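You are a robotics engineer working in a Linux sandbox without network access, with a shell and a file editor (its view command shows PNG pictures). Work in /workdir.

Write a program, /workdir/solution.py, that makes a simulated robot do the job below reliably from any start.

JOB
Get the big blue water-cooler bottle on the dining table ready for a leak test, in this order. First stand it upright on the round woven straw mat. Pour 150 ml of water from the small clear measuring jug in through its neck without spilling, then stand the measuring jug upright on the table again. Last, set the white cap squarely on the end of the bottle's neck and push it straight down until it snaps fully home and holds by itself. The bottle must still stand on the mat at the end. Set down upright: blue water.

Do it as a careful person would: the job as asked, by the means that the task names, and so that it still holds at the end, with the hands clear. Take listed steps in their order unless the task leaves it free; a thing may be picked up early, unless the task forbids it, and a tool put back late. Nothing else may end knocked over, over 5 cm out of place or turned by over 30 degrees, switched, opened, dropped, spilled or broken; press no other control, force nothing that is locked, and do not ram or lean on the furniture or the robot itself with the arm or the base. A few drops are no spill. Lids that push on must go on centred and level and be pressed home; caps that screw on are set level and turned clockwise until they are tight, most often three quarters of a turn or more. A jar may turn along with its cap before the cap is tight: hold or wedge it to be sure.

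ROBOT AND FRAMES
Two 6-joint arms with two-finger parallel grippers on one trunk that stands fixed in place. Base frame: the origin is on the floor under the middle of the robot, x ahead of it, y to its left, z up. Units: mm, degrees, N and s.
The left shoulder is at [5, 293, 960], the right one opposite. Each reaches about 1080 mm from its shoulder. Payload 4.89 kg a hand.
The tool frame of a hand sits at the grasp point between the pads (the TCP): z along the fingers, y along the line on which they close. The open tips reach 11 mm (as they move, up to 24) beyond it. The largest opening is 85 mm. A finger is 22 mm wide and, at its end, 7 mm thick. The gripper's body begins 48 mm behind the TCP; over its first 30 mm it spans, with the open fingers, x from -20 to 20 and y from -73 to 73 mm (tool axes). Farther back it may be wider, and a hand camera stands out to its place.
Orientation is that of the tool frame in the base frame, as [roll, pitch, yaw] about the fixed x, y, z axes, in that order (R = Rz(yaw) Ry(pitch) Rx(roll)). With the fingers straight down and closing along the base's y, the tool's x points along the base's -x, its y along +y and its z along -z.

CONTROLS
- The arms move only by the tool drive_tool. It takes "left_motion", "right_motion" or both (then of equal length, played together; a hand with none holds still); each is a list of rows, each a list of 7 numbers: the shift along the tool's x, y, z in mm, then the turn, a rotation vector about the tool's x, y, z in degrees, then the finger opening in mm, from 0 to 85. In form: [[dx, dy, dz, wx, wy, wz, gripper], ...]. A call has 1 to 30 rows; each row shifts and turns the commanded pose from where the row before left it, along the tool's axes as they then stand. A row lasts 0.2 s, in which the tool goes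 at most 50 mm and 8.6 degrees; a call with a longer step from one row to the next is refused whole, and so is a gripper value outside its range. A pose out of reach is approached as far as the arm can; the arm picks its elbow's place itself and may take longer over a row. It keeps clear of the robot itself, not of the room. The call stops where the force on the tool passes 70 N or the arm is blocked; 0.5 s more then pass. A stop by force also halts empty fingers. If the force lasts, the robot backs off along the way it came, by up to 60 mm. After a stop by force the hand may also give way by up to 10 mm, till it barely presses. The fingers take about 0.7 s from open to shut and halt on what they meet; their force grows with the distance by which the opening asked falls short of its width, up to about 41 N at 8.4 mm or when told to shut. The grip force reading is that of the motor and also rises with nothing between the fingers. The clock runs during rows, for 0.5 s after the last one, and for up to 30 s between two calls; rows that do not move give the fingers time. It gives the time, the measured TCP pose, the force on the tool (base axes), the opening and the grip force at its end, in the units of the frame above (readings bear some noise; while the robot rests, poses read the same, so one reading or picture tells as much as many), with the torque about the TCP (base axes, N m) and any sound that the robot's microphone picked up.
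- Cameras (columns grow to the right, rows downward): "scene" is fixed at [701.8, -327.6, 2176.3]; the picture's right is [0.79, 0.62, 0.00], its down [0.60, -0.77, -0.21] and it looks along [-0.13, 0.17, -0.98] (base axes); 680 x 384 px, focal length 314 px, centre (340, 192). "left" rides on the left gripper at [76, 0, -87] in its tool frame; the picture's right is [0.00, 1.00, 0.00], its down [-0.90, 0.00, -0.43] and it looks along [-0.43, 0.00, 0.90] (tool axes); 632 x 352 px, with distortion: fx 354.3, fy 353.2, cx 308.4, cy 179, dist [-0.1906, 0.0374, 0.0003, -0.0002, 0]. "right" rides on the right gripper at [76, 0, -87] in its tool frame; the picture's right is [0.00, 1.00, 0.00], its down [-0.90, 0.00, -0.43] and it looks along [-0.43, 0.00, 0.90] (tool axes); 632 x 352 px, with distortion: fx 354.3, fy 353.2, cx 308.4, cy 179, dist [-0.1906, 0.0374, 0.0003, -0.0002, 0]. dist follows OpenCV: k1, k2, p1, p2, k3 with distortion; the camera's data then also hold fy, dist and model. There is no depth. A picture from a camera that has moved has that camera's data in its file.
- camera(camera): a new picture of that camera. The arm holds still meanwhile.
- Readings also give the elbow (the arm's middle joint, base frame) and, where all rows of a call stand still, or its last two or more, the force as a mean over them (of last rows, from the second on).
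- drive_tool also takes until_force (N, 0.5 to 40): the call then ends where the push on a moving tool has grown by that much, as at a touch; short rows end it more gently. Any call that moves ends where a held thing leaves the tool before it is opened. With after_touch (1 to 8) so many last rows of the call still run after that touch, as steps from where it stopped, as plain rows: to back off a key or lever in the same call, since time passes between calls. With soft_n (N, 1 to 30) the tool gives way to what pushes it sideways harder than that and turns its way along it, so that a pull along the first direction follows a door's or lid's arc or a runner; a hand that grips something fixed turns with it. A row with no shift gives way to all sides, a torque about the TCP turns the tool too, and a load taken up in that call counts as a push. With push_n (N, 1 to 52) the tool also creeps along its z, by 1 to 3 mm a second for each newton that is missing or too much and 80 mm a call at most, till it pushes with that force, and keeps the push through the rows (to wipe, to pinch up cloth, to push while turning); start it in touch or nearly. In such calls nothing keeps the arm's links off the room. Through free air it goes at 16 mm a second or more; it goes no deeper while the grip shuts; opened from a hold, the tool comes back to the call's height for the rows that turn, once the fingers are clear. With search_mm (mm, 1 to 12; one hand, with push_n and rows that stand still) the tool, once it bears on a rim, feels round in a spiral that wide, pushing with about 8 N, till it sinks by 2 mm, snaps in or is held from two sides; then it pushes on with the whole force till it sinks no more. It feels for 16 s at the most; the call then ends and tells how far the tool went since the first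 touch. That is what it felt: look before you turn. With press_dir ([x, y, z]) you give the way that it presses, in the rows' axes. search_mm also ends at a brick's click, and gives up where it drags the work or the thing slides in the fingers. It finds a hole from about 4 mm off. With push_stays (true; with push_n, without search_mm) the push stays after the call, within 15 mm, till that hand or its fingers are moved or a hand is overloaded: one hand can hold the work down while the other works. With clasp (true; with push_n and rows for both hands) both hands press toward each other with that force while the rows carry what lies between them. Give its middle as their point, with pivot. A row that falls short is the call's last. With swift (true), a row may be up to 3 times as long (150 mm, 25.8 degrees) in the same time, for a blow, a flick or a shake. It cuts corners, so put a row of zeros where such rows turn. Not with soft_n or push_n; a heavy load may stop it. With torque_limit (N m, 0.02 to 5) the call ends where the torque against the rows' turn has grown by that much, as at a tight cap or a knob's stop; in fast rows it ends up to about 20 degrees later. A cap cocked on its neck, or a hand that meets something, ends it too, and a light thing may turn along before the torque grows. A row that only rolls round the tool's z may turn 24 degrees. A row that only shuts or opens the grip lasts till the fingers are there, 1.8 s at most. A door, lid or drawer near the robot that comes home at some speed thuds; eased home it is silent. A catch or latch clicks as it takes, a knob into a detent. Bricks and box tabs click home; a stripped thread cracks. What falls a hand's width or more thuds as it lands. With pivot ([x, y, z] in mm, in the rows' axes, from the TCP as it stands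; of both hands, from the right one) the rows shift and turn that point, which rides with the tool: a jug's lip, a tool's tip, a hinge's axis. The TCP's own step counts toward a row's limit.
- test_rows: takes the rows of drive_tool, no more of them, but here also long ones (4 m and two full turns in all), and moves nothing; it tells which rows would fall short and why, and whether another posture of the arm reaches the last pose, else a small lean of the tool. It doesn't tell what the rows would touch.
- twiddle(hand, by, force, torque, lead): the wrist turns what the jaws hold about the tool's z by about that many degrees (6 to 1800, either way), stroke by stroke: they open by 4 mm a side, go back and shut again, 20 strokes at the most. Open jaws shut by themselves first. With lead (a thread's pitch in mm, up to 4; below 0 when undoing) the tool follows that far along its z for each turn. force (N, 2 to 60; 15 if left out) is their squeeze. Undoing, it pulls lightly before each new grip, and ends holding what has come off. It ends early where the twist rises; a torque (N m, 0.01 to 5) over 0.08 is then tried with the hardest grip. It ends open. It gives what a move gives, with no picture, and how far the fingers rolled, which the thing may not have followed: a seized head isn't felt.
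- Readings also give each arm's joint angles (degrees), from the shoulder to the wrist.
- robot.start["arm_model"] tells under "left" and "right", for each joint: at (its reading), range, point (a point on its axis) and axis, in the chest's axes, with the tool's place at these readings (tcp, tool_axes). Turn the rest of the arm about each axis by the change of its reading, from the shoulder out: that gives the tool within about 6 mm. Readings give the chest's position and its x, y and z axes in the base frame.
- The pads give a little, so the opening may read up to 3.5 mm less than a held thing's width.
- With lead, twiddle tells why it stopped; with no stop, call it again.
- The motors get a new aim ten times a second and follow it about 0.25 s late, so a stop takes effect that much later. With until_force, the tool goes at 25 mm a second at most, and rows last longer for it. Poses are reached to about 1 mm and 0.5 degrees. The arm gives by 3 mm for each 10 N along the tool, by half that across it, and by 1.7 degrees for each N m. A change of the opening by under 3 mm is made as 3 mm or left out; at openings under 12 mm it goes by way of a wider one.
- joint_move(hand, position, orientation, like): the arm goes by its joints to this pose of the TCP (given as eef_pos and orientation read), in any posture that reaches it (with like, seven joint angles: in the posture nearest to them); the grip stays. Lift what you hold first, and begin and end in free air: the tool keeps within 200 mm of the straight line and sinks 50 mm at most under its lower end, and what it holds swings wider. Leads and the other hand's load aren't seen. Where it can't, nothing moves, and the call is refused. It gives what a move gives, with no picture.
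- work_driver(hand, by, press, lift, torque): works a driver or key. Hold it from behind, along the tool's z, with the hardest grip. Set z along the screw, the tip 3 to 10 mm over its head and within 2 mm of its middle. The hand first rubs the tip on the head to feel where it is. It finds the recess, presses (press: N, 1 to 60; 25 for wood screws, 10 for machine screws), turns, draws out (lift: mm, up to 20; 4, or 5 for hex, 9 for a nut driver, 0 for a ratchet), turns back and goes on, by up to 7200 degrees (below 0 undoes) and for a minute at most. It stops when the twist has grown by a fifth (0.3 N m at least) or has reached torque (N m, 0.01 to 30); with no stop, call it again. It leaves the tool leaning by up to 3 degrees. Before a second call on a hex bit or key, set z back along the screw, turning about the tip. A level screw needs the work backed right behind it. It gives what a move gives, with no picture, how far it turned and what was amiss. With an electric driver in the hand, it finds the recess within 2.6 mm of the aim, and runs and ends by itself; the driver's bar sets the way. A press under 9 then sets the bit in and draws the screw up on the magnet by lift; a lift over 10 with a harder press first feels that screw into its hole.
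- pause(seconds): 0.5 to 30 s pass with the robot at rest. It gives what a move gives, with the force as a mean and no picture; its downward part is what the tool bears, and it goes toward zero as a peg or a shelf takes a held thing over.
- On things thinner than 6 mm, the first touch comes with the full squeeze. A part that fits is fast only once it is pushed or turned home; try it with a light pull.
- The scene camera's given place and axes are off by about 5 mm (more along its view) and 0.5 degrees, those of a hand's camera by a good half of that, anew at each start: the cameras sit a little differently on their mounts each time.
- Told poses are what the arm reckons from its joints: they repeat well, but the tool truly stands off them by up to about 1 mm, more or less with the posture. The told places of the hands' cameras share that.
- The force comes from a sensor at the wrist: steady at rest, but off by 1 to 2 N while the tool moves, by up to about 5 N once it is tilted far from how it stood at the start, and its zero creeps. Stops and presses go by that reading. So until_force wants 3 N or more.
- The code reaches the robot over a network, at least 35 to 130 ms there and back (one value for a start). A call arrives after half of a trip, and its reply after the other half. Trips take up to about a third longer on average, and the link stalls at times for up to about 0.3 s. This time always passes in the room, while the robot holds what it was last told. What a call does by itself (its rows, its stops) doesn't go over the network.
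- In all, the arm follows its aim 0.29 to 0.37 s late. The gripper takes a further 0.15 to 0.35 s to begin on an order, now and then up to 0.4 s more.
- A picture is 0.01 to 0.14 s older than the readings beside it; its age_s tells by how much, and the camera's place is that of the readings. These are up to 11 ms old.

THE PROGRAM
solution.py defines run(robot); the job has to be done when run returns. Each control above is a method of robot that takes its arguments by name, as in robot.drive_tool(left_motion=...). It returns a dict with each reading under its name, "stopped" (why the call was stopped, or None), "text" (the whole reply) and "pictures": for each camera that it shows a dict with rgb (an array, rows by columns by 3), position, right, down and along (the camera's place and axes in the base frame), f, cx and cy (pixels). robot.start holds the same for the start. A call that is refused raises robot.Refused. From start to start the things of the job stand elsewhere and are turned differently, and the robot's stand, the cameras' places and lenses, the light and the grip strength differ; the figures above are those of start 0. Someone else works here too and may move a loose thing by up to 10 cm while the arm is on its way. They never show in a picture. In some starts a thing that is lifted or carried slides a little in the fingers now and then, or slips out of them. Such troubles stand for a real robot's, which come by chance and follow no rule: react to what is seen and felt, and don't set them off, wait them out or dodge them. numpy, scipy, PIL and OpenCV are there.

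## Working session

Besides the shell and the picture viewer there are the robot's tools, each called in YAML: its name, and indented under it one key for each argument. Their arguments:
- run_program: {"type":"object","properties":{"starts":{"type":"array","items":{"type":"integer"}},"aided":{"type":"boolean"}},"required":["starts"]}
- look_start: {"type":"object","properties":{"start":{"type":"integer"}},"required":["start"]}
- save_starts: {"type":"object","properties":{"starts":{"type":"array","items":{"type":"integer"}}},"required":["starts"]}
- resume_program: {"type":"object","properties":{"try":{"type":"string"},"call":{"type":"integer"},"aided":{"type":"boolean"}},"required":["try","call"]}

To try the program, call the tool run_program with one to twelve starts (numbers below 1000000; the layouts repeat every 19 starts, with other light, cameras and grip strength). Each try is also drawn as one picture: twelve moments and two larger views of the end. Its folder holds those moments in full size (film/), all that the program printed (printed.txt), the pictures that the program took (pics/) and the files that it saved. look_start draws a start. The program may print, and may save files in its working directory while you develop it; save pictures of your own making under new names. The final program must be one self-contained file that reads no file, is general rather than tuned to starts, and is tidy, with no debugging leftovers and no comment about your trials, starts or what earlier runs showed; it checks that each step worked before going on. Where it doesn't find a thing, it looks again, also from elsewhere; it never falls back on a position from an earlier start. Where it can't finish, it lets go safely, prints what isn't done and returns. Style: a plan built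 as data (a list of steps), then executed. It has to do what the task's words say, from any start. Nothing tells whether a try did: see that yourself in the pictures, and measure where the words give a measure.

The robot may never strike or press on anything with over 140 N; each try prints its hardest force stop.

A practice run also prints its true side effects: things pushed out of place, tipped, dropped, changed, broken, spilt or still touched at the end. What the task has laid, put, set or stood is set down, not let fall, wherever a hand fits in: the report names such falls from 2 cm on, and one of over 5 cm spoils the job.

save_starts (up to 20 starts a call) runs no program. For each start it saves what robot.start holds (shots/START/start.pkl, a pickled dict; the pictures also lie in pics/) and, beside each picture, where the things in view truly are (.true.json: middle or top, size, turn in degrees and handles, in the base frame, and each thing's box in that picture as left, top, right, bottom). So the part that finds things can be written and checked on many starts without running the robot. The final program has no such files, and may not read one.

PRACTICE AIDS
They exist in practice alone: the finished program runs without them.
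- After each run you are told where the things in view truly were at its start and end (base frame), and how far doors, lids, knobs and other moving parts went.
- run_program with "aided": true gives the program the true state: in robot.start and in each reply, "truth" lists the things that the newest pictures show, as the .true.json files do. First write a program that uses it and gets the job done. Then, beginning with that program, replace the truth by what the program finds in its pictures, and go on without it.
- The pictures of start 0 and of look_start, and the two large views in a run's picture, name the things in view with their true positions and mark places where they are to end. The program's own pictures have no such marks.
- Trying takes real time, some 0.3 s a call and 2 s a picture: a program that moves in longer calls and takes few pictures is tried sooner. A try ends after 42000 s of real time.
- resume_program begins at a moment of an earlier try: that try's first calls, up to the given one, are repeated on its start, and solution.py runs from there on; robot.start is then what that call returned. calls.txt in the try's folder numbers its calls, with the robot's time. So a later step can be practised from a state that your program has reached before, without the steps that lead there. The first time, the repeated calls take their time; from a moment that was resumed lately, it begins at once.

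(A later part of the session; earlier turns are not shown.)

run_program:
  starts: [1029,1030,1031,1032,1033,1034,1035,1036,1037,1038]
  aided: false

```text
start 1029: the program ran to its end; ended at 249 s after 95 calls; force stops 0; side effects: none; picture: runs/062_start1029/film.png
truly, at the start (base frame, mm): five-gallon water jug middle [664.0, -179.0, 994.0], turned -104.0 degrees; woven place mat middle [641.0, 235.0, 757.0], turned 76.0 degrees; measuring jug middle [535.0, 507.0, 818.0], turned -118.0 degrees; dining table top [650.0, 50.0, 755.0], turned 90.0 degrees
truly, at the end (base frame, mm): five-gallon water jug middle [643.0, 238.0, 998.0], turned -104.0 degrees; woven place mat middle [641.0, 235.0, 757.0], turned 76.0 degrees; measuring jug middle [536.0, 509.0, 818.0], turned -123.0 degrees; dining table top [650.0, 50.0, 755.0], turned 90.0 degrees; water jug cap middle [643.0, 238.0, 1224.0], turned 91.0 degrees
About 145 ml have been poured.
The bottle stands on the mat, filled and capped.

start 1030: the program ran to its end; ended at 236 s after 94 calls; force stops 0; side effects: none; picture: runs/062_start1030/film.png
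truly, at the start (base frame, mm): five-gallon water jug middle [544.0, -150.0, 994.0], turned 172.0 degrees; woven place mat middle [575.0, 194.0, 757.0], turned -23.0 degrees; measuring jug middle [487.0, 459.0, 818.0], turned -137.0 degrees; dining table top [650.0, 50.0, 755.0], turned 90.0 degrees
truly, at the end (base frame, mm): five-gallon water jug middle [575.0, 188.0, 998.0], turned 172.0 degrees; woven place mat middle [575.0, 194.0, 757.0], turned -23.0 degrees; measuring jug middle [492.0, 457.0, 818.0], turned -137.0 degrees; dining table top [650.0, 50.0, 755.0], turned 90.0 degrees; water jug cap middle [575.0, 188.0, 1224.0], turned 73.0 degrees
About 154 ml have been poured.
The bottle stands on the mat, filled and capped.

start 1031: the program ran to its end; ended at 266 s after 103 calls; force stops 0; side effects: none; picture: runs/062_start1031/film.png
truly, at the start (base frame, mm): five-gallon water jug middle [657.0, -197.0, 994.0], turned -18.0 degrees; woven place mat middle [559.0, 181.0, 757.0], turned -142.0 degrees; measuring jug middle [735.0, 410.0, 818.0], turned -5.0 degrees; dining table top [650.0, 50.0, 755.0], turned 90.0 degrees
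truly, at the end (base frame, mm): five-gallon water jug middle [562.0, 178.0, 998.0], turned -18.0 degrees; woven place mat middle [559.0, 181.0, 757.0], turned -142.0 degrees; measuring jug middle [732.0, 414.0, 818.0], turned -10.0 degrees; dining table top [650.0, 50.0, 755.0], turned 90.0 degrees; water jug cap middle [562.0, 178.0, 1224.0], turned -43.0 degrees
Could not check the amount poured: the views of the water do not agree.
Could not check the amount poured: the views of the water do not agree.
About 144 ml have been poured.
The bottle stands on the mat, filled and capped.

start 1032: the program ran to its end; ended at 214 s after 81 calls; force stops 0; side effects: none; picture: runs/062_start1032/film.png
truly, at the start (base frame, mm): five-gallon water jug middle [568.0, -312.0, 994.0], turned 95.0 degrees; woven place mat middle [766.0, 38.0, 757.0], turned -27.0 degrees; measuring jug middle [535.0, 363.0, 818.0], turned 128.0 degrees; dining table top [650.0, 100.0, 755.0], turned 90.0 degrees
truly, at the end (base frame, mm): five-gallon water jug middle [771.0, 36.0, 998.0], turned 95.0 degrees; woven place mat middle [766.0, 38.0, 757.0], turned -27.0 degrees; measuring jug middle [540.0, 365.0, 818.0], turned 134.0 degrees; water jug cap middle [771.0, 36.0, 1224.0], turned 105.0 degrees
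About 147 ml have been poured.
The bottle stands on the mat, filled and capped.

start 1033: the program ran to its end; ended at 213 s after 82 calls; force stops 0; side effects: none; picture: runs/062_start1033/film.png
truly, at the start (base frame, mm): five-gallon water jug middle [736.0, -382.0, 994.0], turned -92.0 degrees; woven place mat middle [552.0, 26.0, 757.0], turned 155.0 degrees; measuring jug middle [499.0, 394.0, 818.0], turned -127.0 degrees; dining table top [650.0, 50.0, 755.0], turned 90.0 degrees
truly, at the end (base frame, mm): five-gallon water jug middle [560.0, 20.0, 998.0], turned -93.0 degrees; woven place mat middle [552.0, 26.0, 757.0], turned 155.0 degrees; measuring jug middle [501.0, 390.0, 818.0], turned -132.0 degrees; dining table top [650.0, 50.0, 755.0], turned 90.0 degrees; water jug cap middle [560.0, 20.0, 1224.0], turned 78.0 degrees
About 145 ml have been poured.
The bottle stands on the mat, filled and capped.

start 1034: the program ran to its end; ended at 248 s after 93 calls; force stops 0; side effects: none; picture: runs/062_start1034/film.png
truly, at the start (base frame, mm): five-gallon water jug middle [701.0, -328.0, 994.0], turned 4.0 degrees; woven place mat middle [572.0, 167.0, 757.0], turned 36.0 degrees; measuring jug middle [474.0, 538.0, 818.0], turned 99.0 degrees; dining table top [650.0, 0.0, 755.0], turned 90.0 degrees
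truly, at the end (base frame, mm): five-gallon water jug middle [563.0, 164.0, 998.0], turned 5.0 degrees; woven place mat middle [572.0, 167.0, 757.0], turned 36.0 degrees; measuring jug middle [478.0, 534.0, 818.0], turned 105.0 degrees; dining table top [650.0, 0.0, 755.0], turned 90.0 degrees; water jug cap middle [563.0, 164.0, 1224.0], turned 72.0 degrees
About 150 ml have been poured.
The bottle stands on the mat, filled and capped.

start 1035: the program ran to its end; ended at 201 s after 80 calls; force stops 0; side effects: none; picture: runs/062_start1035/film.png
truly, at the start (base frame, mm): five-gallon water jug middle [640.0, -276.0, 994.0], turned 51.0 degrees; woven place mat middle [566.0, 123.0, 757.0], turned 10.0 degrees; measuring jug middle [577.0, 513.0, 818.0], turned -82.0 degrees; dining table top [650.0, 100.0, 755.0], turned 90.0 degrees
truly, at the end (base frame, mm): five-gallon water jug middle [561.0, 117.0, 998.0], turned 51.0 degrees; woven place mat middle [566.0, 123.0, 757.0], turned 10.0 degrees; measuring jug middle [579.0, 511.0, 818.0], turned -85.0 degrees; dining table top [650.0, 100.0, 755.0], turned 90.0 degrees; water jug cap middle [561.0, 117.0, 1224.0], turned 91.0 degrees
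About 151 ml have been poured.
The bottle stands on the mat, filled and capped.

start 1036: the program ran to its end; ended at 201 s after 79 calls; force stops 0; side effects: none; picture: runs/062_start1036/film.png
truly, at the start (base frame, mm): five-gallon water jug middle [668.0, -297.0, 994.0], turned 64.0 degrees; woven place mat middle [541.0, 53.0, 757.0], turned -106.0 degrees; measuring jug middle [812.0, 549.0, 818.0], turned -22.0 degrees; dining table top [650.0, 50.0, 755.0], turned 90.0 degrees
truly, at the end (base frame, mm): five-gallon water jug middle [546.0, 51.0, 998.0], turned 64.0 degrees; woven place mat middle [541.0, 53.0, 757.0], turned -106.0 degrees; measuring jug middle [814.0, 541.0, 818.0], turned -18.0 degrees; dining table top [650.0, 50.0, 755.0], turned 90.0 degrees
About 148 ml have been poured.
Could not take the cap: the left arm was stopped: stopped in row 9 (left hand): the held thing left the tool; the commanded pose is now the measured one.
Could not take the cap: it has slid down over the neck.
Could not press the cap home: the cap was not heard to snap.
Could not press the cap home: the cap does not sit squarely on the neck.
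Could not press the cap home: the cap does not sit squarely on the neck.
Could not press the cap home: the cap does not sit squarely on the neck.
Could not press the cap home: the cap does not sit squarely on the neck.
Not done: press the cap home; check the capped bottle.

start 1037: the program ran to its end; ended at 279 s after 101 calls; force stops 0; side effects: none; picture: runs/062_start1037/film.png
truly, at the start (base frame, mm): five-gallon water jug middle [617.0, -366.0, 994.0], turned 98.0 degrees; woven place mat middle [624.0, 80.0, 757.0], turned 115.0 degrees; measuring jug middle [547.0, 374.0, 818.0], turned 144.0 degrees; dining table top [700.0, 50.0, 755.0], turned 90.0 degrees
truly, at the end (base frame, mm): five-gallon water jug middle [631.0, 78.0, 998.0], turned 97.0 degrees; woven place mat middle [624.0, 80.0, 757.0], turned 115.0 degrees; measuring jug middle [552.0, 375.0, 818.0], turned 147.0 degrees; dining table top [700.0, 50.0, 755.0], turned 90.0 degrees; water jug cap middle [631.0, 78.0, 1224.0], turned 93.0 degrees
Could not bring the jug to the neck: the jug has slid far in the fingers.
About 147 ml have been poured.
The bottle stands on the mat, filled and capped.

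start 1038: the program ran to its end; ended at 212 s after 81 calls; force stops 0; side effects: none; picture: runs/062_start1038/film.png
truly, at the start (base frame, mm): five-gallon water jug middle [721.0, -367.0, 994.0], turned 85.0 degrees; woven place mat middle [551.0, 124.0, 757.0], turned 102.0 degrees; measuring jug middle [756.0, 503.0, 818.0], turned 133.0 degrees; dining table top [650.0, 50.0, 755.0], turned 90.0 degrees
truly, at the end (base frame, mm): five-gallon water jug middle [555.0, 128.0, 998.0], turned 85.0 degrees; woven place mat middle [551.0, 124.0, 757.0], turned 102.0 degrees; measuring jug middle [757.0, 499.0, 818.0], turned 148.0 degrees; water jug cap middle [555.0, 128.0, 1224.0], turned 91.0 degrees
About 155 ml have been poured.
The bottle stands on the mat, filled and capped.
```

```bash
cd /workdir; ls runs | tail -15; cmp solution.py dev/solution_r062.py && echo same; wc -l solution.py; ls runs/062_start1036 runs/062_start1036/pics | head -150
```

```text
061_start1013
061_start1014
061_start126
061_start138
061_start29
062_start1029
062_start1030
062_start1031
062_start1032
062_start1033
062_start1034
062_start1035
062_start1036
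062_start1037
062_start1038
same
1682 solution.py
runs/062_start1036:
calls.txt
film
film.png
pics
printed.txt
solution.py

runs/062_start1036/pics:
000_left.json
000_left.png
000_right.json
000_right.png
000_scene.json
000_scene.png
001_scene.json
001_scene.png
004_left.json
004_left.png
006_left.json
006_left.png
011_left.json
011_left.png
013_left.json
013_left.png
016_left.json
016_left.png
018_left.json
018_left.png
021_right.json
021_right.png
027_left.json
027_left.png
030_left.json
030_left.png
035_left.json
035_left.png
041_left.json
041_left.png
043_left.json
043_left.png
046_right.json
046_right.png
050_left.json
050_left.png
052_left.json
052_left.png
055_left.json
055_left.png
062_right.json
062_right.png
064_right.json
064_right.png
078_left.json
078_left.png
080_left.json
080_left.png
082_left.json
082_left.png
092_right.json
092_right.png
093_right.json
093_right.png
099_right.json
099_right.png
100_right.json
100_right.png
101_right.json
101_right.png
102_right.json
102_right.png
```

View /workdir/runs/062_start1036/film.png

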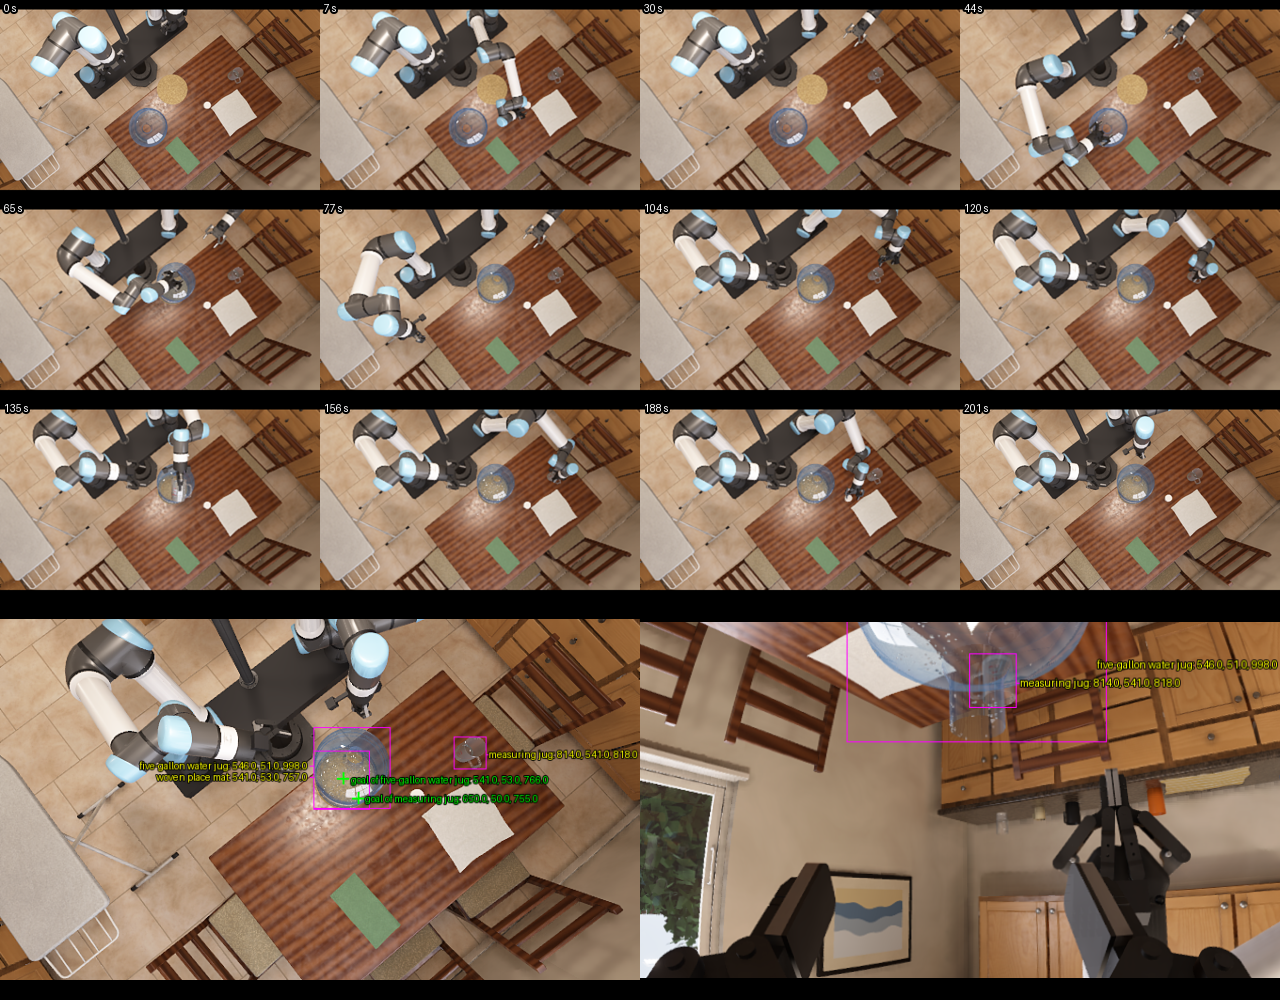

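```bash
cd /workdir; cat runs/062_start1036/printed.txt | tail -40; tail -80 runs/062_start1036/calls.txt | cut -c1-160; ls runs/062_start1036/pics/*.png | tail -30
```

```text
About 148 ml have been poured.
Could not take the cap: the left arm was stopped: stopped in row 9 (left hand): the held thing left the tool; the commanded pose is now the measured one.
Could not take the cap: it has slid down over the neck.
Could not press the cap home: the cap was not heard to snap.
Could not press the cap home: the cap does not sit squarely on the neck.
Could not press the cap home: the cap does not sit squarely on the neck.
Could not press the cap home: the cap does not sit squarely on the neck.
Could not press the cap home: the cap does not sit squarely on the neck.
Not done: press the cap home; check the capped bottle.
1 0.1 s camera
2 6.9 s drive_tool
3 7.0 s camera
4 11.1 s drive_tool
5 11.2 s camera
6 16.9 s drive_tool
7 22.0 s drive_tool
8 22.1 s camera
9 26.1 s drive_tool
10 26.1 s camera
11 30.1 s drive_tool
12 30.2 s camera
13 32.8 s drive_tool
14 32.9 s camera
15 37.8 s drive_tool
16 37.9 s camera
17 43.8 s drive_tool
18 46.4 s drive_tool
19 49.0 s drive_tool
20 49.0 s camera
21 65.0 s drive_tool
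22 65.1 s camera
23 68.5 s drive_tool
24 70.0 s drive_tool
25 72.4 s drive_tool
26 72.5 s camera
27 77.0 s drive_tool
28 81.3 s drive_tool
29 85.7 s drive_tool
30 85.8 s camera
31 89.9 s drive_tool
32 90.0 s camera
33 95.5 s drive_tool
34 95.6 s camera
35 99.8 s drive_tool
36 104.0 s drive_tool
37 104.1 s camera
38 108.4 s drive_tool
39 108.5 s camera
40 113.2 s drive_tool
41 113.2 s camera
42 118.0 s drive_tool
43 119.5 s drive_tool
44 122.5 s drive_tool
45 126.7 s drive_tool
46 126.7 s camera
47 132.7 s drive_tool
48 132.8 s camera
49 135.4 s drive_tool
50 141.5 s drive_tool
51 146.1 s drive_tool
52 149.7 s drive_tool
53 152.1 s drive_tool
54 155.9 s drive_tool
55 157.4 s drive_tool
56 159.8 s drive_tool
57 165.0 s drive_tool
58 165.1 s camera
59 168.2 s drive_tool
60 168.3 s camera
61 173.4 s drive_tool
62 173.5 s camera
63 177.5 s drive_tool
64 179.7 s drive_tool
65 180.8 s pause
66 183.2 s drive_tool
67 184.8 s pause
68 186.2 s drive_tool
69 188.4 s drive_tool
70 188.4 s camera
71 188.8 s camera
72 193.4 s drive_tool
73 195.5 s drive_tool
74 197.4 s drive_tool
75 200.4 s drive_tool
76 200.4 s camera
77 200.7 s camera
78 200.9 s camera
79 201.0 s camera
runs/062_start1036/pics/000_right.png
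runs/062_start1036/pics/000_scene.png
runs/062_start1036/pics/001_scene.png
runs/062_start1036/pics/004_left.png
runs/062_start1036/pics/006_left.png
runs/062_start1036/pics/011_left.png
runs/062_start1036/pics/013_left.png
runs/062_start1036/pics/016_left.png
runs/062_start1036/pics/018_left.png
runs/062_start1036/pics/021_right.png
runs/062_start1036/pics/027_left.png
runs/062_start1036/pics/030_left.png
runs/062_start1036/pics/035_left.png
runs/062_start1036/pics/041_left.png
runs/062_start1036/pics/043_left.png
runs/062_start1036/pics/046_right.png
runs/062_start1036/pics/050_left.png
runs/062_start1036/pics/052_left.png
runs/062_start1036/pics/055_left.png
runs/062_start1036/pics/062_right.png
runs/062_start1036/pics/064_right.png
runs/062_start1036/pics/078_left.png
runs/062_start1036/pics/080_left.png
runs/062_start1036/pics/082_left.png
runs/062_start1036/pics/092_right.png
runs/062_start1036/pics/093_right.png
runs/062_start1036/pics/099_right.png
runs/062_start1036/pics/100_right.png
runs/062_start1036/pics/101_right.png
runs/062_start1036/pics/102_right.png
```

```bash
cd /workdir; cat dev/p5_job.py | sed -n 1,420p
```

```text
# ---------------------------------------------------------------- the work place

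# Each standing thing as a stack of upright posts: radius and height.
POSTS = {"bottle": [(BOTTLE_RADIUS, 352), (103, 385), (38, 420), (NECK_RADIUS + 1, BOTTLE_HEIGHT + 1)],
         "jug": [(RIM_RADIUS + 1, JUG_HEIGHT)], "cap": [(CAP_RADIUS, CAP_HEIGHT)], "mat": []}
# The floor for clearances where the fingers have to come close to the table.
GRASP_FLOOR = TABLE - 22


class Cell:
    """The robot and what it knows about the things on the table."""

    def __init__(self, robot):
        self.robot, self.state = robot, dict(robot.start)
        self.arms = self.left, self.right = [Arm(self, hand) for hand in HANDS]
        self.first_view = Picture(robot.start["pictures"]["scene"])
        self.place = {}                         # the foot of each thing
        self.handle = self.lip = None           # headings of the jug's handle, and of its lip when it was taken
        self.water = None                       # the middle of the water's surface in the jug
        self.volume = self.rest = None          # ml in the jug, and ml that are to stay in it
        self.pour_yaw = self.way_in = None      # the heading of the pour, and the left tool's path to it
        self.lookout = self.backdrop = None     # the right tool's pose beside the neck, and its empty view
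        self.cap_axis = UP                      # toward the cap's closed end; None while the cap is lost
        self.cap_home = None                    # where the cap is to be put down after a fall
        self.snapped = False

    def note(self, reply):
        self.state.update(reply)
        self.snapped |= any(line.startswith("heard") and "snap" in line for line in reply["text"].splitlines())
        return reply

    @property
    def neck(self):
        """The middle of the end of the bottle's neck."""
        return self.place["bottle"] + UP * BOTTLE_HEIGHT

    def scene(self):
        return Picture(self.robot.camera(camera="scene")["pictures"]["scene"])

    def posts(self, **instead):
        """The standing things as upright posts; a thing may be put elsewhere, or left out with None."""
        held = {arm.holds: None for arm in self.arms}
        posts = []
        for name, foot in {**self.place, **held, **instead}.items():
            if foot is not None:
                posts += [(foot, radius, foot[2] + top) for radius, top in POSTS[name]]
                if name == "jug":
                    grip = foot if self.handle is None else foot + heading(self.handle) * 70
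                    posts.append((grip, 90 if self.handle is None else 18, TABLE + BAR_HEIGHT + 6))
        return posts

    def overviews(self):
        """Pictures of the whole table: the scene camera's, again with the arms aside, then the hands' own."""
        if not self.place:
            yield self.scene()
        for arm in self.arms:
            arm.park(self.posts())
            yield self.scene()
        for arm, y in ((self.left, 400), (self.right, -250), (self.left, 100)):
            arm.travel(viewpoint([720, y, TABLE], 0, 80, 720), self.posts())
            yield arm.view()
            arm.park(self.posts())

    def survey(self, *names):
        """Find things anywhere on the table."""
        missing = list(names)
        for picture in self.overviews():
            for name in list(missing):
                others = self.posts(**dict.fromkeys(missing)) if name in ("cap", "jug") else ()
                reach = np.add(TABLE_REACH, (0, 80 * self.fallen(name)))
                if self.locate(picture, name, at(TABLE_MIDDLE, TABLE), reach, others):
                    missing.remove(name)
            if not missing:
                return
        raise Trouble(f"the {' and the '.join(missing)} cannot be seen")

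    def fallen(self, name):
        return name == "cap" and self.cap_home is not None

    def locate(self, picture, name, near, reach, posts):
        """Update a thing's place from a picture; tell whether it was seen."""
        if self.fallen(name):
            return self.note_cap(find_fallen_cap(picture, near, reach, posts))
        foot, _ = find(picture, name, near, reach, posts)
        if foot is not None:
            self.place[name] = foot
        return foot is not None

    def note_cap(self, found):
        if found:
            self.place["cap"], self.cap_axis = found
        return bool(found)

    def see(self, picture, name):
        """As `locate`, with a hand camera, near where the thing was."""
        return self.locate(picture, name, self.place[name], 125, ())

    def see_cap(self, picture, name):
        """As `see`, from where the fingers go in to take the cap."""
        lying = abs(self.cap_axis[2]) < 0.5
        followed = lying and self.note_cap(follow_lying_cap(picture, self.place[name], self.cap_axis))
        return followed or self.see(picture, name)

    def see_jug(self, picture, name):
        """As `see`, from above, with the surface of the jug's water and the heading of its handle."""
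        self.water = find_water(picture, self.place[name], 125)
        if self.water is not None:
            self.place[name] = at(self.water, TABLE)
        elif not self.see(picture, name):
            return False
        handle = find_handle(picture, self.place[name])
        if handle is not None:
            self.handle = handle
        return handle is not None

    def home_in(self, arm, name, choices, see=None, instead=None, **how):
        """Go to the start of the best of `choices()` and look, until the thing stands where that path expects it.

        Returns the picture, and the path shifted to where the thing was last seen.
        """
        for attempt in range(6):
            path = arm.best(choices(), self.posts(**(instead or {})), **how)
            if path is None:
                raise Trouble(f"the {name} is out of the {arm.hand} hand's reach")
            expected, axis = self.place[name], self.cap_axis
            arm.travel(path[0], self.posts())
            picture = arm.view()
            if not (see or self.see)(picture, name):
                arm.shun()
                if attempt % 2:
                    self.survey(name)
            elif gap(expected, self.place[name]) < 30 and (name != "cap" or axis @ self.cap_axis > 0.99):
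                return picture, np.array([moved(tool, self.place[name] - expected) for tool in path])
        raise Trouble(f"the {name} was not seen clearly")

    def reach_for(self, arm, name, choices, see=None):
        """Bring the open fingers up to a thing; returns the path that was chosen for taking it."""
        arm.opening = OPENINGS[name]
        return self.home_in(arm, name, choices, see, instead={name: None}, floor=GRASP_FLOOR)[1]


def views_of(target, yaw, downs, distance, leeway=180, flips=(False,)):
    """One-pose paths that look at a point: the nearer to this heading and to the first of the dips, the better."""
    return [(viewpoint(target, yaw + off, down, distance, flip)[None], abs(off) / leeway / 3 + rank / 6)
            for rank, down in enumerate(downs) for off in np.linspace(-leeway, leeway, 13) for flip in flips]


# ---------------------------------------------------------------- getting ready

def find_things(cell):
    cell.survey("bottle", "mat", "cap", "jug")


def true_camera(cell):
    """Look at the cap from three sides to learn how the left hand's camera sits on its mount."""
    arm, pictures, caps = cell.left, [], []
    for yaw, downs in ((85, (62, 80, 100, 118)), (0, (90, 70, 110)), (-85, (62, 80, 100))):
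        picture, _ = cell.home_in(arm, "cap",
                                  lambda: views_of(cell.place["cap"] + UP * CAP_HEIGHT, yaw, downs, 215, 36))
        pictures.append(picture)
        caps.append(cell.place["cap"])
    found, misfit = true_mount(pictures, caps)
    if misfit > 2.0:
        raise Trouble("the views of the cap do not agree")
    arm.mount, cell.place["cap"] = found[:6], at(found[6:8], TABLE)


def ease_of_taking(cell, name, foot):
    """How well a thing at this place stays clear of the bottle, and can be taken once that is on the mat."""
    way = np.linspace(cell.place["bottle"], cell.place["mat"], 40)
    own = cell.posts(**{**dict.fromkeys(cell.place), name: foot})
    if min(gap(xy, centre) - radius for xy, radius, _ in own for centre in way) < BOTTLE_RADIUS + 15:
        return 0.0
    choices, margin = (cap_grasps(foot, UP, 105), 55.0) if name == "cap" else (jug_grasps(foot, cell.handle), 30.0)
    posts = cell.posts(**{name: None, "bottle": cell.place["mat"]})
    return max(cell.left.rate(path, posts, margin, opening=OPENINGS[name], alone=True, floor=0.0)
               for path, _ in choices)


def bare_spots(cell, picture, name, size):
    """Spots of bare table top with room for a thing of this radius, the nearest to its place first."""
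    places = spots(cell.place[name][:2], 450, 30, TABLE)
    places = places[bare_wood(picture, places, size) & (np.abs(places[:, :2] - TABLE_MIDDLE) < TABLE_REACH).all(1)]
    others = cell.posts(**{name: None}) + [(cell.place["mat"], MAT_RADIUS + 50, np.inf)]
    places = places[room_around(places + UP * size, size, others) >= 0]
    return sorted(places, key=lambda spot: gap(spot, cell.place[name]))


def free_place(cell, name, size):
    """The nearest bare spot from which a thing of this radius is easily taken."""
    cell.left.park(cell.posts())
    for place in bare_spots(cell, cell.scene(), name, size):
        if ease_of_taking(cell, name, place) > 0.9:
            return place
    raise Trouble(f"there is no free place for the {name}")


def make_room(cell):
    """Shift the cap and the jug if the bottle would strike them, or keep the hand from them."""
    look_into_jug(cell)
    watch_mat(cell)
    for name, take, put, size, least in (("cap", take_cap, put_cap, 60, 0.7), ("jug", take_jug, put_jug, 100, 0.38)):
        if cell.fallen(name) or ease_of_taking(cell, name, cell.place[name]) < least:
            spot = free_place(cell, name, size)
            take(cell)
            cell.place[name] = spot
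            put(cell)


# ---------------------------------------------------------------- the bottle

NECK_GRIP_HEIGHT, CARRY_HEIGHT = BOTTLE_HEIGHT - 25, 32.0
# How far off the mat's middle the bottle may stand.
ON_MAT = 18.0


def watch_mat(cell):
    """Put the left camera where it sees the mat, also while the bottle comes down on it."""
    cell.home_in(cell.left, "mat", lambda: views_of(cell.place["mat"], -80, [52], 640, 60, (False, True)),
                 instead={"bottle": cell.place["mat"]}, enough=90.0)


def bottle_ways(bottle, mat):
    """Paths for the right hand: in to the neck, over to the mat, and out again."""
    ways = []
    for yaw, swing in itertools.product(range(10, 110, 10), range(-15, 61, 15)):
        start = pose(bottle + UP * NECK_GRIP_HEIGHT, aim(yaw, 40))
        end = pose(mat + UP * (NECK_GRIP_HEIGHT + MAT_HEIGHT), aim(yaw + swing, 40))
        ways.append((np.array([backed(start, 110), *between(start, end, 4), backed(end, 110)]), abs(swing) / 400))
    return ways


def place_bottle(cell):
    """Carry the bottle by its neck, just above the table, and stand it on the middle of the mat."""
    arm, planned = cell.right, cell.place["mat"]
    watch_mat(cell)
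    path = cell.reach_for(arm, "bottle", lambda: bottle_ways(cell.place["bottle"], cell.place["mat"]))
    arm.feel_along(path[:2])
    arm.grasp("bottle", pose(cell.place["bottle"]))
    unladen = arm.read("ft_force")[2]
    arm.shift(UP * CARRY_HEIGHT, 45)
    for _ in range(7):
        arm.check_hold()
        if unladen - arm.read("ft_force")[2] < 3:
            raise Trouble("the bottle does not hang in the fingers")
        cell.see(cell.left.view(), "mat")
        if gap(cell.place["mat"], planned) > 30:
            raise Trouble("the mat is not where it was", make_room)
        if gap(arm.tool[:3, 3], cell.place["mat"]) < 6:
            put_bottle(cell, TABLE + MAT_HEIGHT)
            cell.see(cell.left.view(), "mat")
            return
        arm.creep([pose(cell.place["mat"] + UP * (NECK_GRIP_HEIGHT + CARRY_HEIGHT), path[-1, :3, :3])], 5.0)
    raise Trouble("something is in the bottle's way", make_room)


def put_bottle(cell, height=TABLE):
    arm = cell.right
    arm.set_down(height)
    cell.place["bottle"] = at(arm.held[:3, 3], height)
    arm.release(110)


def off_mat(cell):
    return gap(cell.place["bottle"], cell.place["mat"]) > ON_MAT


def gauge_neck(cell):
    """Measure the neck from two sides with the left camera; the bottle must stand upright on the mat."""
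    cell.right.park(cell.posts())
    arm, foot = cell.left, at(cell.place["bottle"], TABLE + MAT_HEIGHT)
    along = bearing(foot - arm.kin.base)
    pictures, tools = [], []
    for yaw in (along - 80, along):
        path = arm.best(views_of(foot + UP * (BOTTLE_HEIGHT - 20), yaw, [18], 225, 24, (True, False)), cell.posts())
        if path is None:
            raise Trouble("the neck cannot be seen from two sides")
        arm.travel(path[0], cell.posts())
        pictures.append(arm.view())
        tools.append(arm.tool)
    foot = find_neck(pictures, foot)
    if foot is None:
        arm.shunned += tools
        cell.survey("bottle")
        raise Trouble("the neck is not seen over the mat")
    cell.place["bottle"] = foot
    if off_mat(cell):
        raise Trouble("the bottle does not stand on the middle of the mat")


def watch_neck(cell):
    """Choose the heading of the pour, and put the right camera where it sees that from the side."""
    arm, foot = cell.right, cell.place["bottle"]
    toward = bearing(cell.left.kin.base - foot)

    def merit(off):
        sweep = np.array([tipped(cell.neck, toward + off, tilt) for tilt in (50, 65, 88)])
        rates = [cell.left.rate(sweep @ jug_grip(side), cell.posts(), 10.0, opening=5, alone=True) for side in (-1, 1)]
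        return min(rates) - abs(off) / 150

    cell.pour_yaw = toward + max(range(-30, 31, 10), key=merit)
    middle = cell.neck + UP * 45 - heading(cell.pour_yaw) * 25
    views = [view for flip, lift in ((False, -35), (True, 35))
             for view in views_of(middle + UP * lift, cell.pour_yaw - 90, [14], 320, 18, (flip,))]
    path = arm.best(views, cell.posts())
    if path is None:
        raise Trouble("the right hand cannot watch the neck")
    arm.mount = np.zeros(6)
    arm.travel(path[0], cell.posts())
    picture = arm.view()
    offset = neck_offset(picture, foot)
    if offset is None or np.abs(offset / [14, 14, 2.5]).max() > 1:
        arm.shun()
        raise Trouble("the neck is not where it was measured")
    arm.mount[:3] = -picture.axes @ (picture.axes[0] * offset[0] + UP * offset[1])
    cell.lookout, cell.backdrop = path[0], picture


def side_view(cell):
    """The right camera's picture from beside the neck."""
    arm = cell.right
    if np.linalg.norm((arm.tool - cell.lookout)[:3, 3]) > 10:
        arm.travel(cell.lookout, cell.posts())
    return arm.view()


def neck_view(cell):
    """A side view, which must show the neck where it was measured."""
    picture = side_view(cell)
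    offset = neck_offset(picture, cell.place["bottle"])
    if offset is None or np.abs(offset[:2]).max() > 2.0:
        raise Trouble("the neck is not where it was measured", gauge_neck)
    return picture


# ---------------------------------------------------------------- the jug

PINCH_RADIUS, PINCH_HEIGHT = 42.5, 94.0
# How far the wall may slide out of the pinch and still be held firmly; the degrees by which the jug sags in it.
SLIDE_ROOM, SAG = 24.0, 2.0


def jug_frame(foot, lip):
    """A standing jug's frame: x points to the part of the rim that serves as its lip."""
    return pose(foot, turn(UP, lip))


def jug_grip(side, lean=0.0):
    """The tool's pose in that frame: fingers down astride the wall opposite the lip, the camera to one side."""
    return pose([-PINCH_RADIUS, 0, PINCH_HEIGHT], turn([1, 0, 0], lean) @ aim(90 * side, 90))


def jug_grasps(foot, handle, toward=None):
    """Paths down to the wall beside the handle and up again, best with the lip toward a heading."""
    grasps = []
    for off, side, lean in itertools.product((-110, -80, -50, 50, 80, 110), (-1, 1), (0, -18, 18)):
        lip = handle + 180 + off
        tool = jug_frame(foot, lip) @ jug_grip(side, lean)
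        penalty = abs(lean) / 50 + abs(off) / 500 + (0 if toward is None else abs(wrap(lip - toward)) / 500)
        grasps.append((np.array([backed(tool, 83), tool, moved(tool, UP * 130)]), penalty))
    return grasps


def look_into_jug(cell):
    arm = cell.left
    arm.opening = 85.0
    return cell.home_in(arm, "jug", lambda: views_of(cell.place["jug"] + UP * JUG_HEIGHT, 0, (90, 84), 250),
                        cell.see_jug)[0]


def gauge_water(cell):
    """Measure the water in the standing jug, from above and at a slant."""
    arm = cell.left
    above = look_into_jug(cell)
    path = None if cell.water is None else arm.best(
        views_of(cell.water + UP * 15, cell.handle + 90, (45, 55, 65), 215), cell.posts())
    if path is None:
        arm.shun()
        raise Trouble("the water in the jug cannot be seen from two sides")
    arm.travel(path[0], cell.posts())
    water, share = fit([(picture, "teal", water_outline) for picture in (above, arm.view())], cell.water, 30, (9, 4, 2))
    if share < 0.55:
        arm.shun()
        raise Trouble("the views of the water do not agree")
    cell.volume = volume_under(water[2] - TABLE)
    if cell.rest is None and cell.volume < POUR_ML:
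        raise Trouble("there is too little water in the jug")


def take_jug(cell):
    """Pinch the jug's wall: held so, it cannot swing in the fingers as it would on its handle."""
    arm, stood = cell.left, cell.place["jug"]
    path = cell.reach_for(arm, "jug", lambda: jug_grasps(cell.place["jug"], cell.handle, cell.pour_yaw))
    if gap(cell.place["jug"], stood) > 15:
        arm.shun()
        raise Trouble("the jug is not where its handle was seen")
    arm.feel_along(path[:2])
    cell.lip = bearing(cell.place["jug"] - arm.tool[:3, 3])
    arm.grasp("jug", jug_frame(cell.place["jug"], cell.lip))
    arm.shift(UP * 130, 110)
    arm.check_hold()


def put_jug(cell):
    """Stand the jug upright at its place, turned much as it was."""
    arm, posts = cell.left, cell.posts()
    if arm.held[2, 2] < 0.95:
        passed = np.linalg.norm((cell.way_in - arm.tool)[:, :3, 3], axis=1).argmin()
        arm.follow(cell.way_in[passed::-1], 220, 38)
    stands = [(jug_frame(cell.place["jug"], cell.lip + off) @ np.linalg.inv(arm.grip), abs(off) / 200)
              for off in range(-180, 180, 15)]
    path = arm.best([(np.array([moved(tool, UP * 130), tool]), penalty) for tool, penalty in stands],
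                    posts, floor=TABLE - 70)
    if path is None:
        raise Trouble("the jug's place is out of reach")
    arm.travel(path[0], posts, 220, 40)
    arm.check_hold()
    arm.set_down(TABLE)
```

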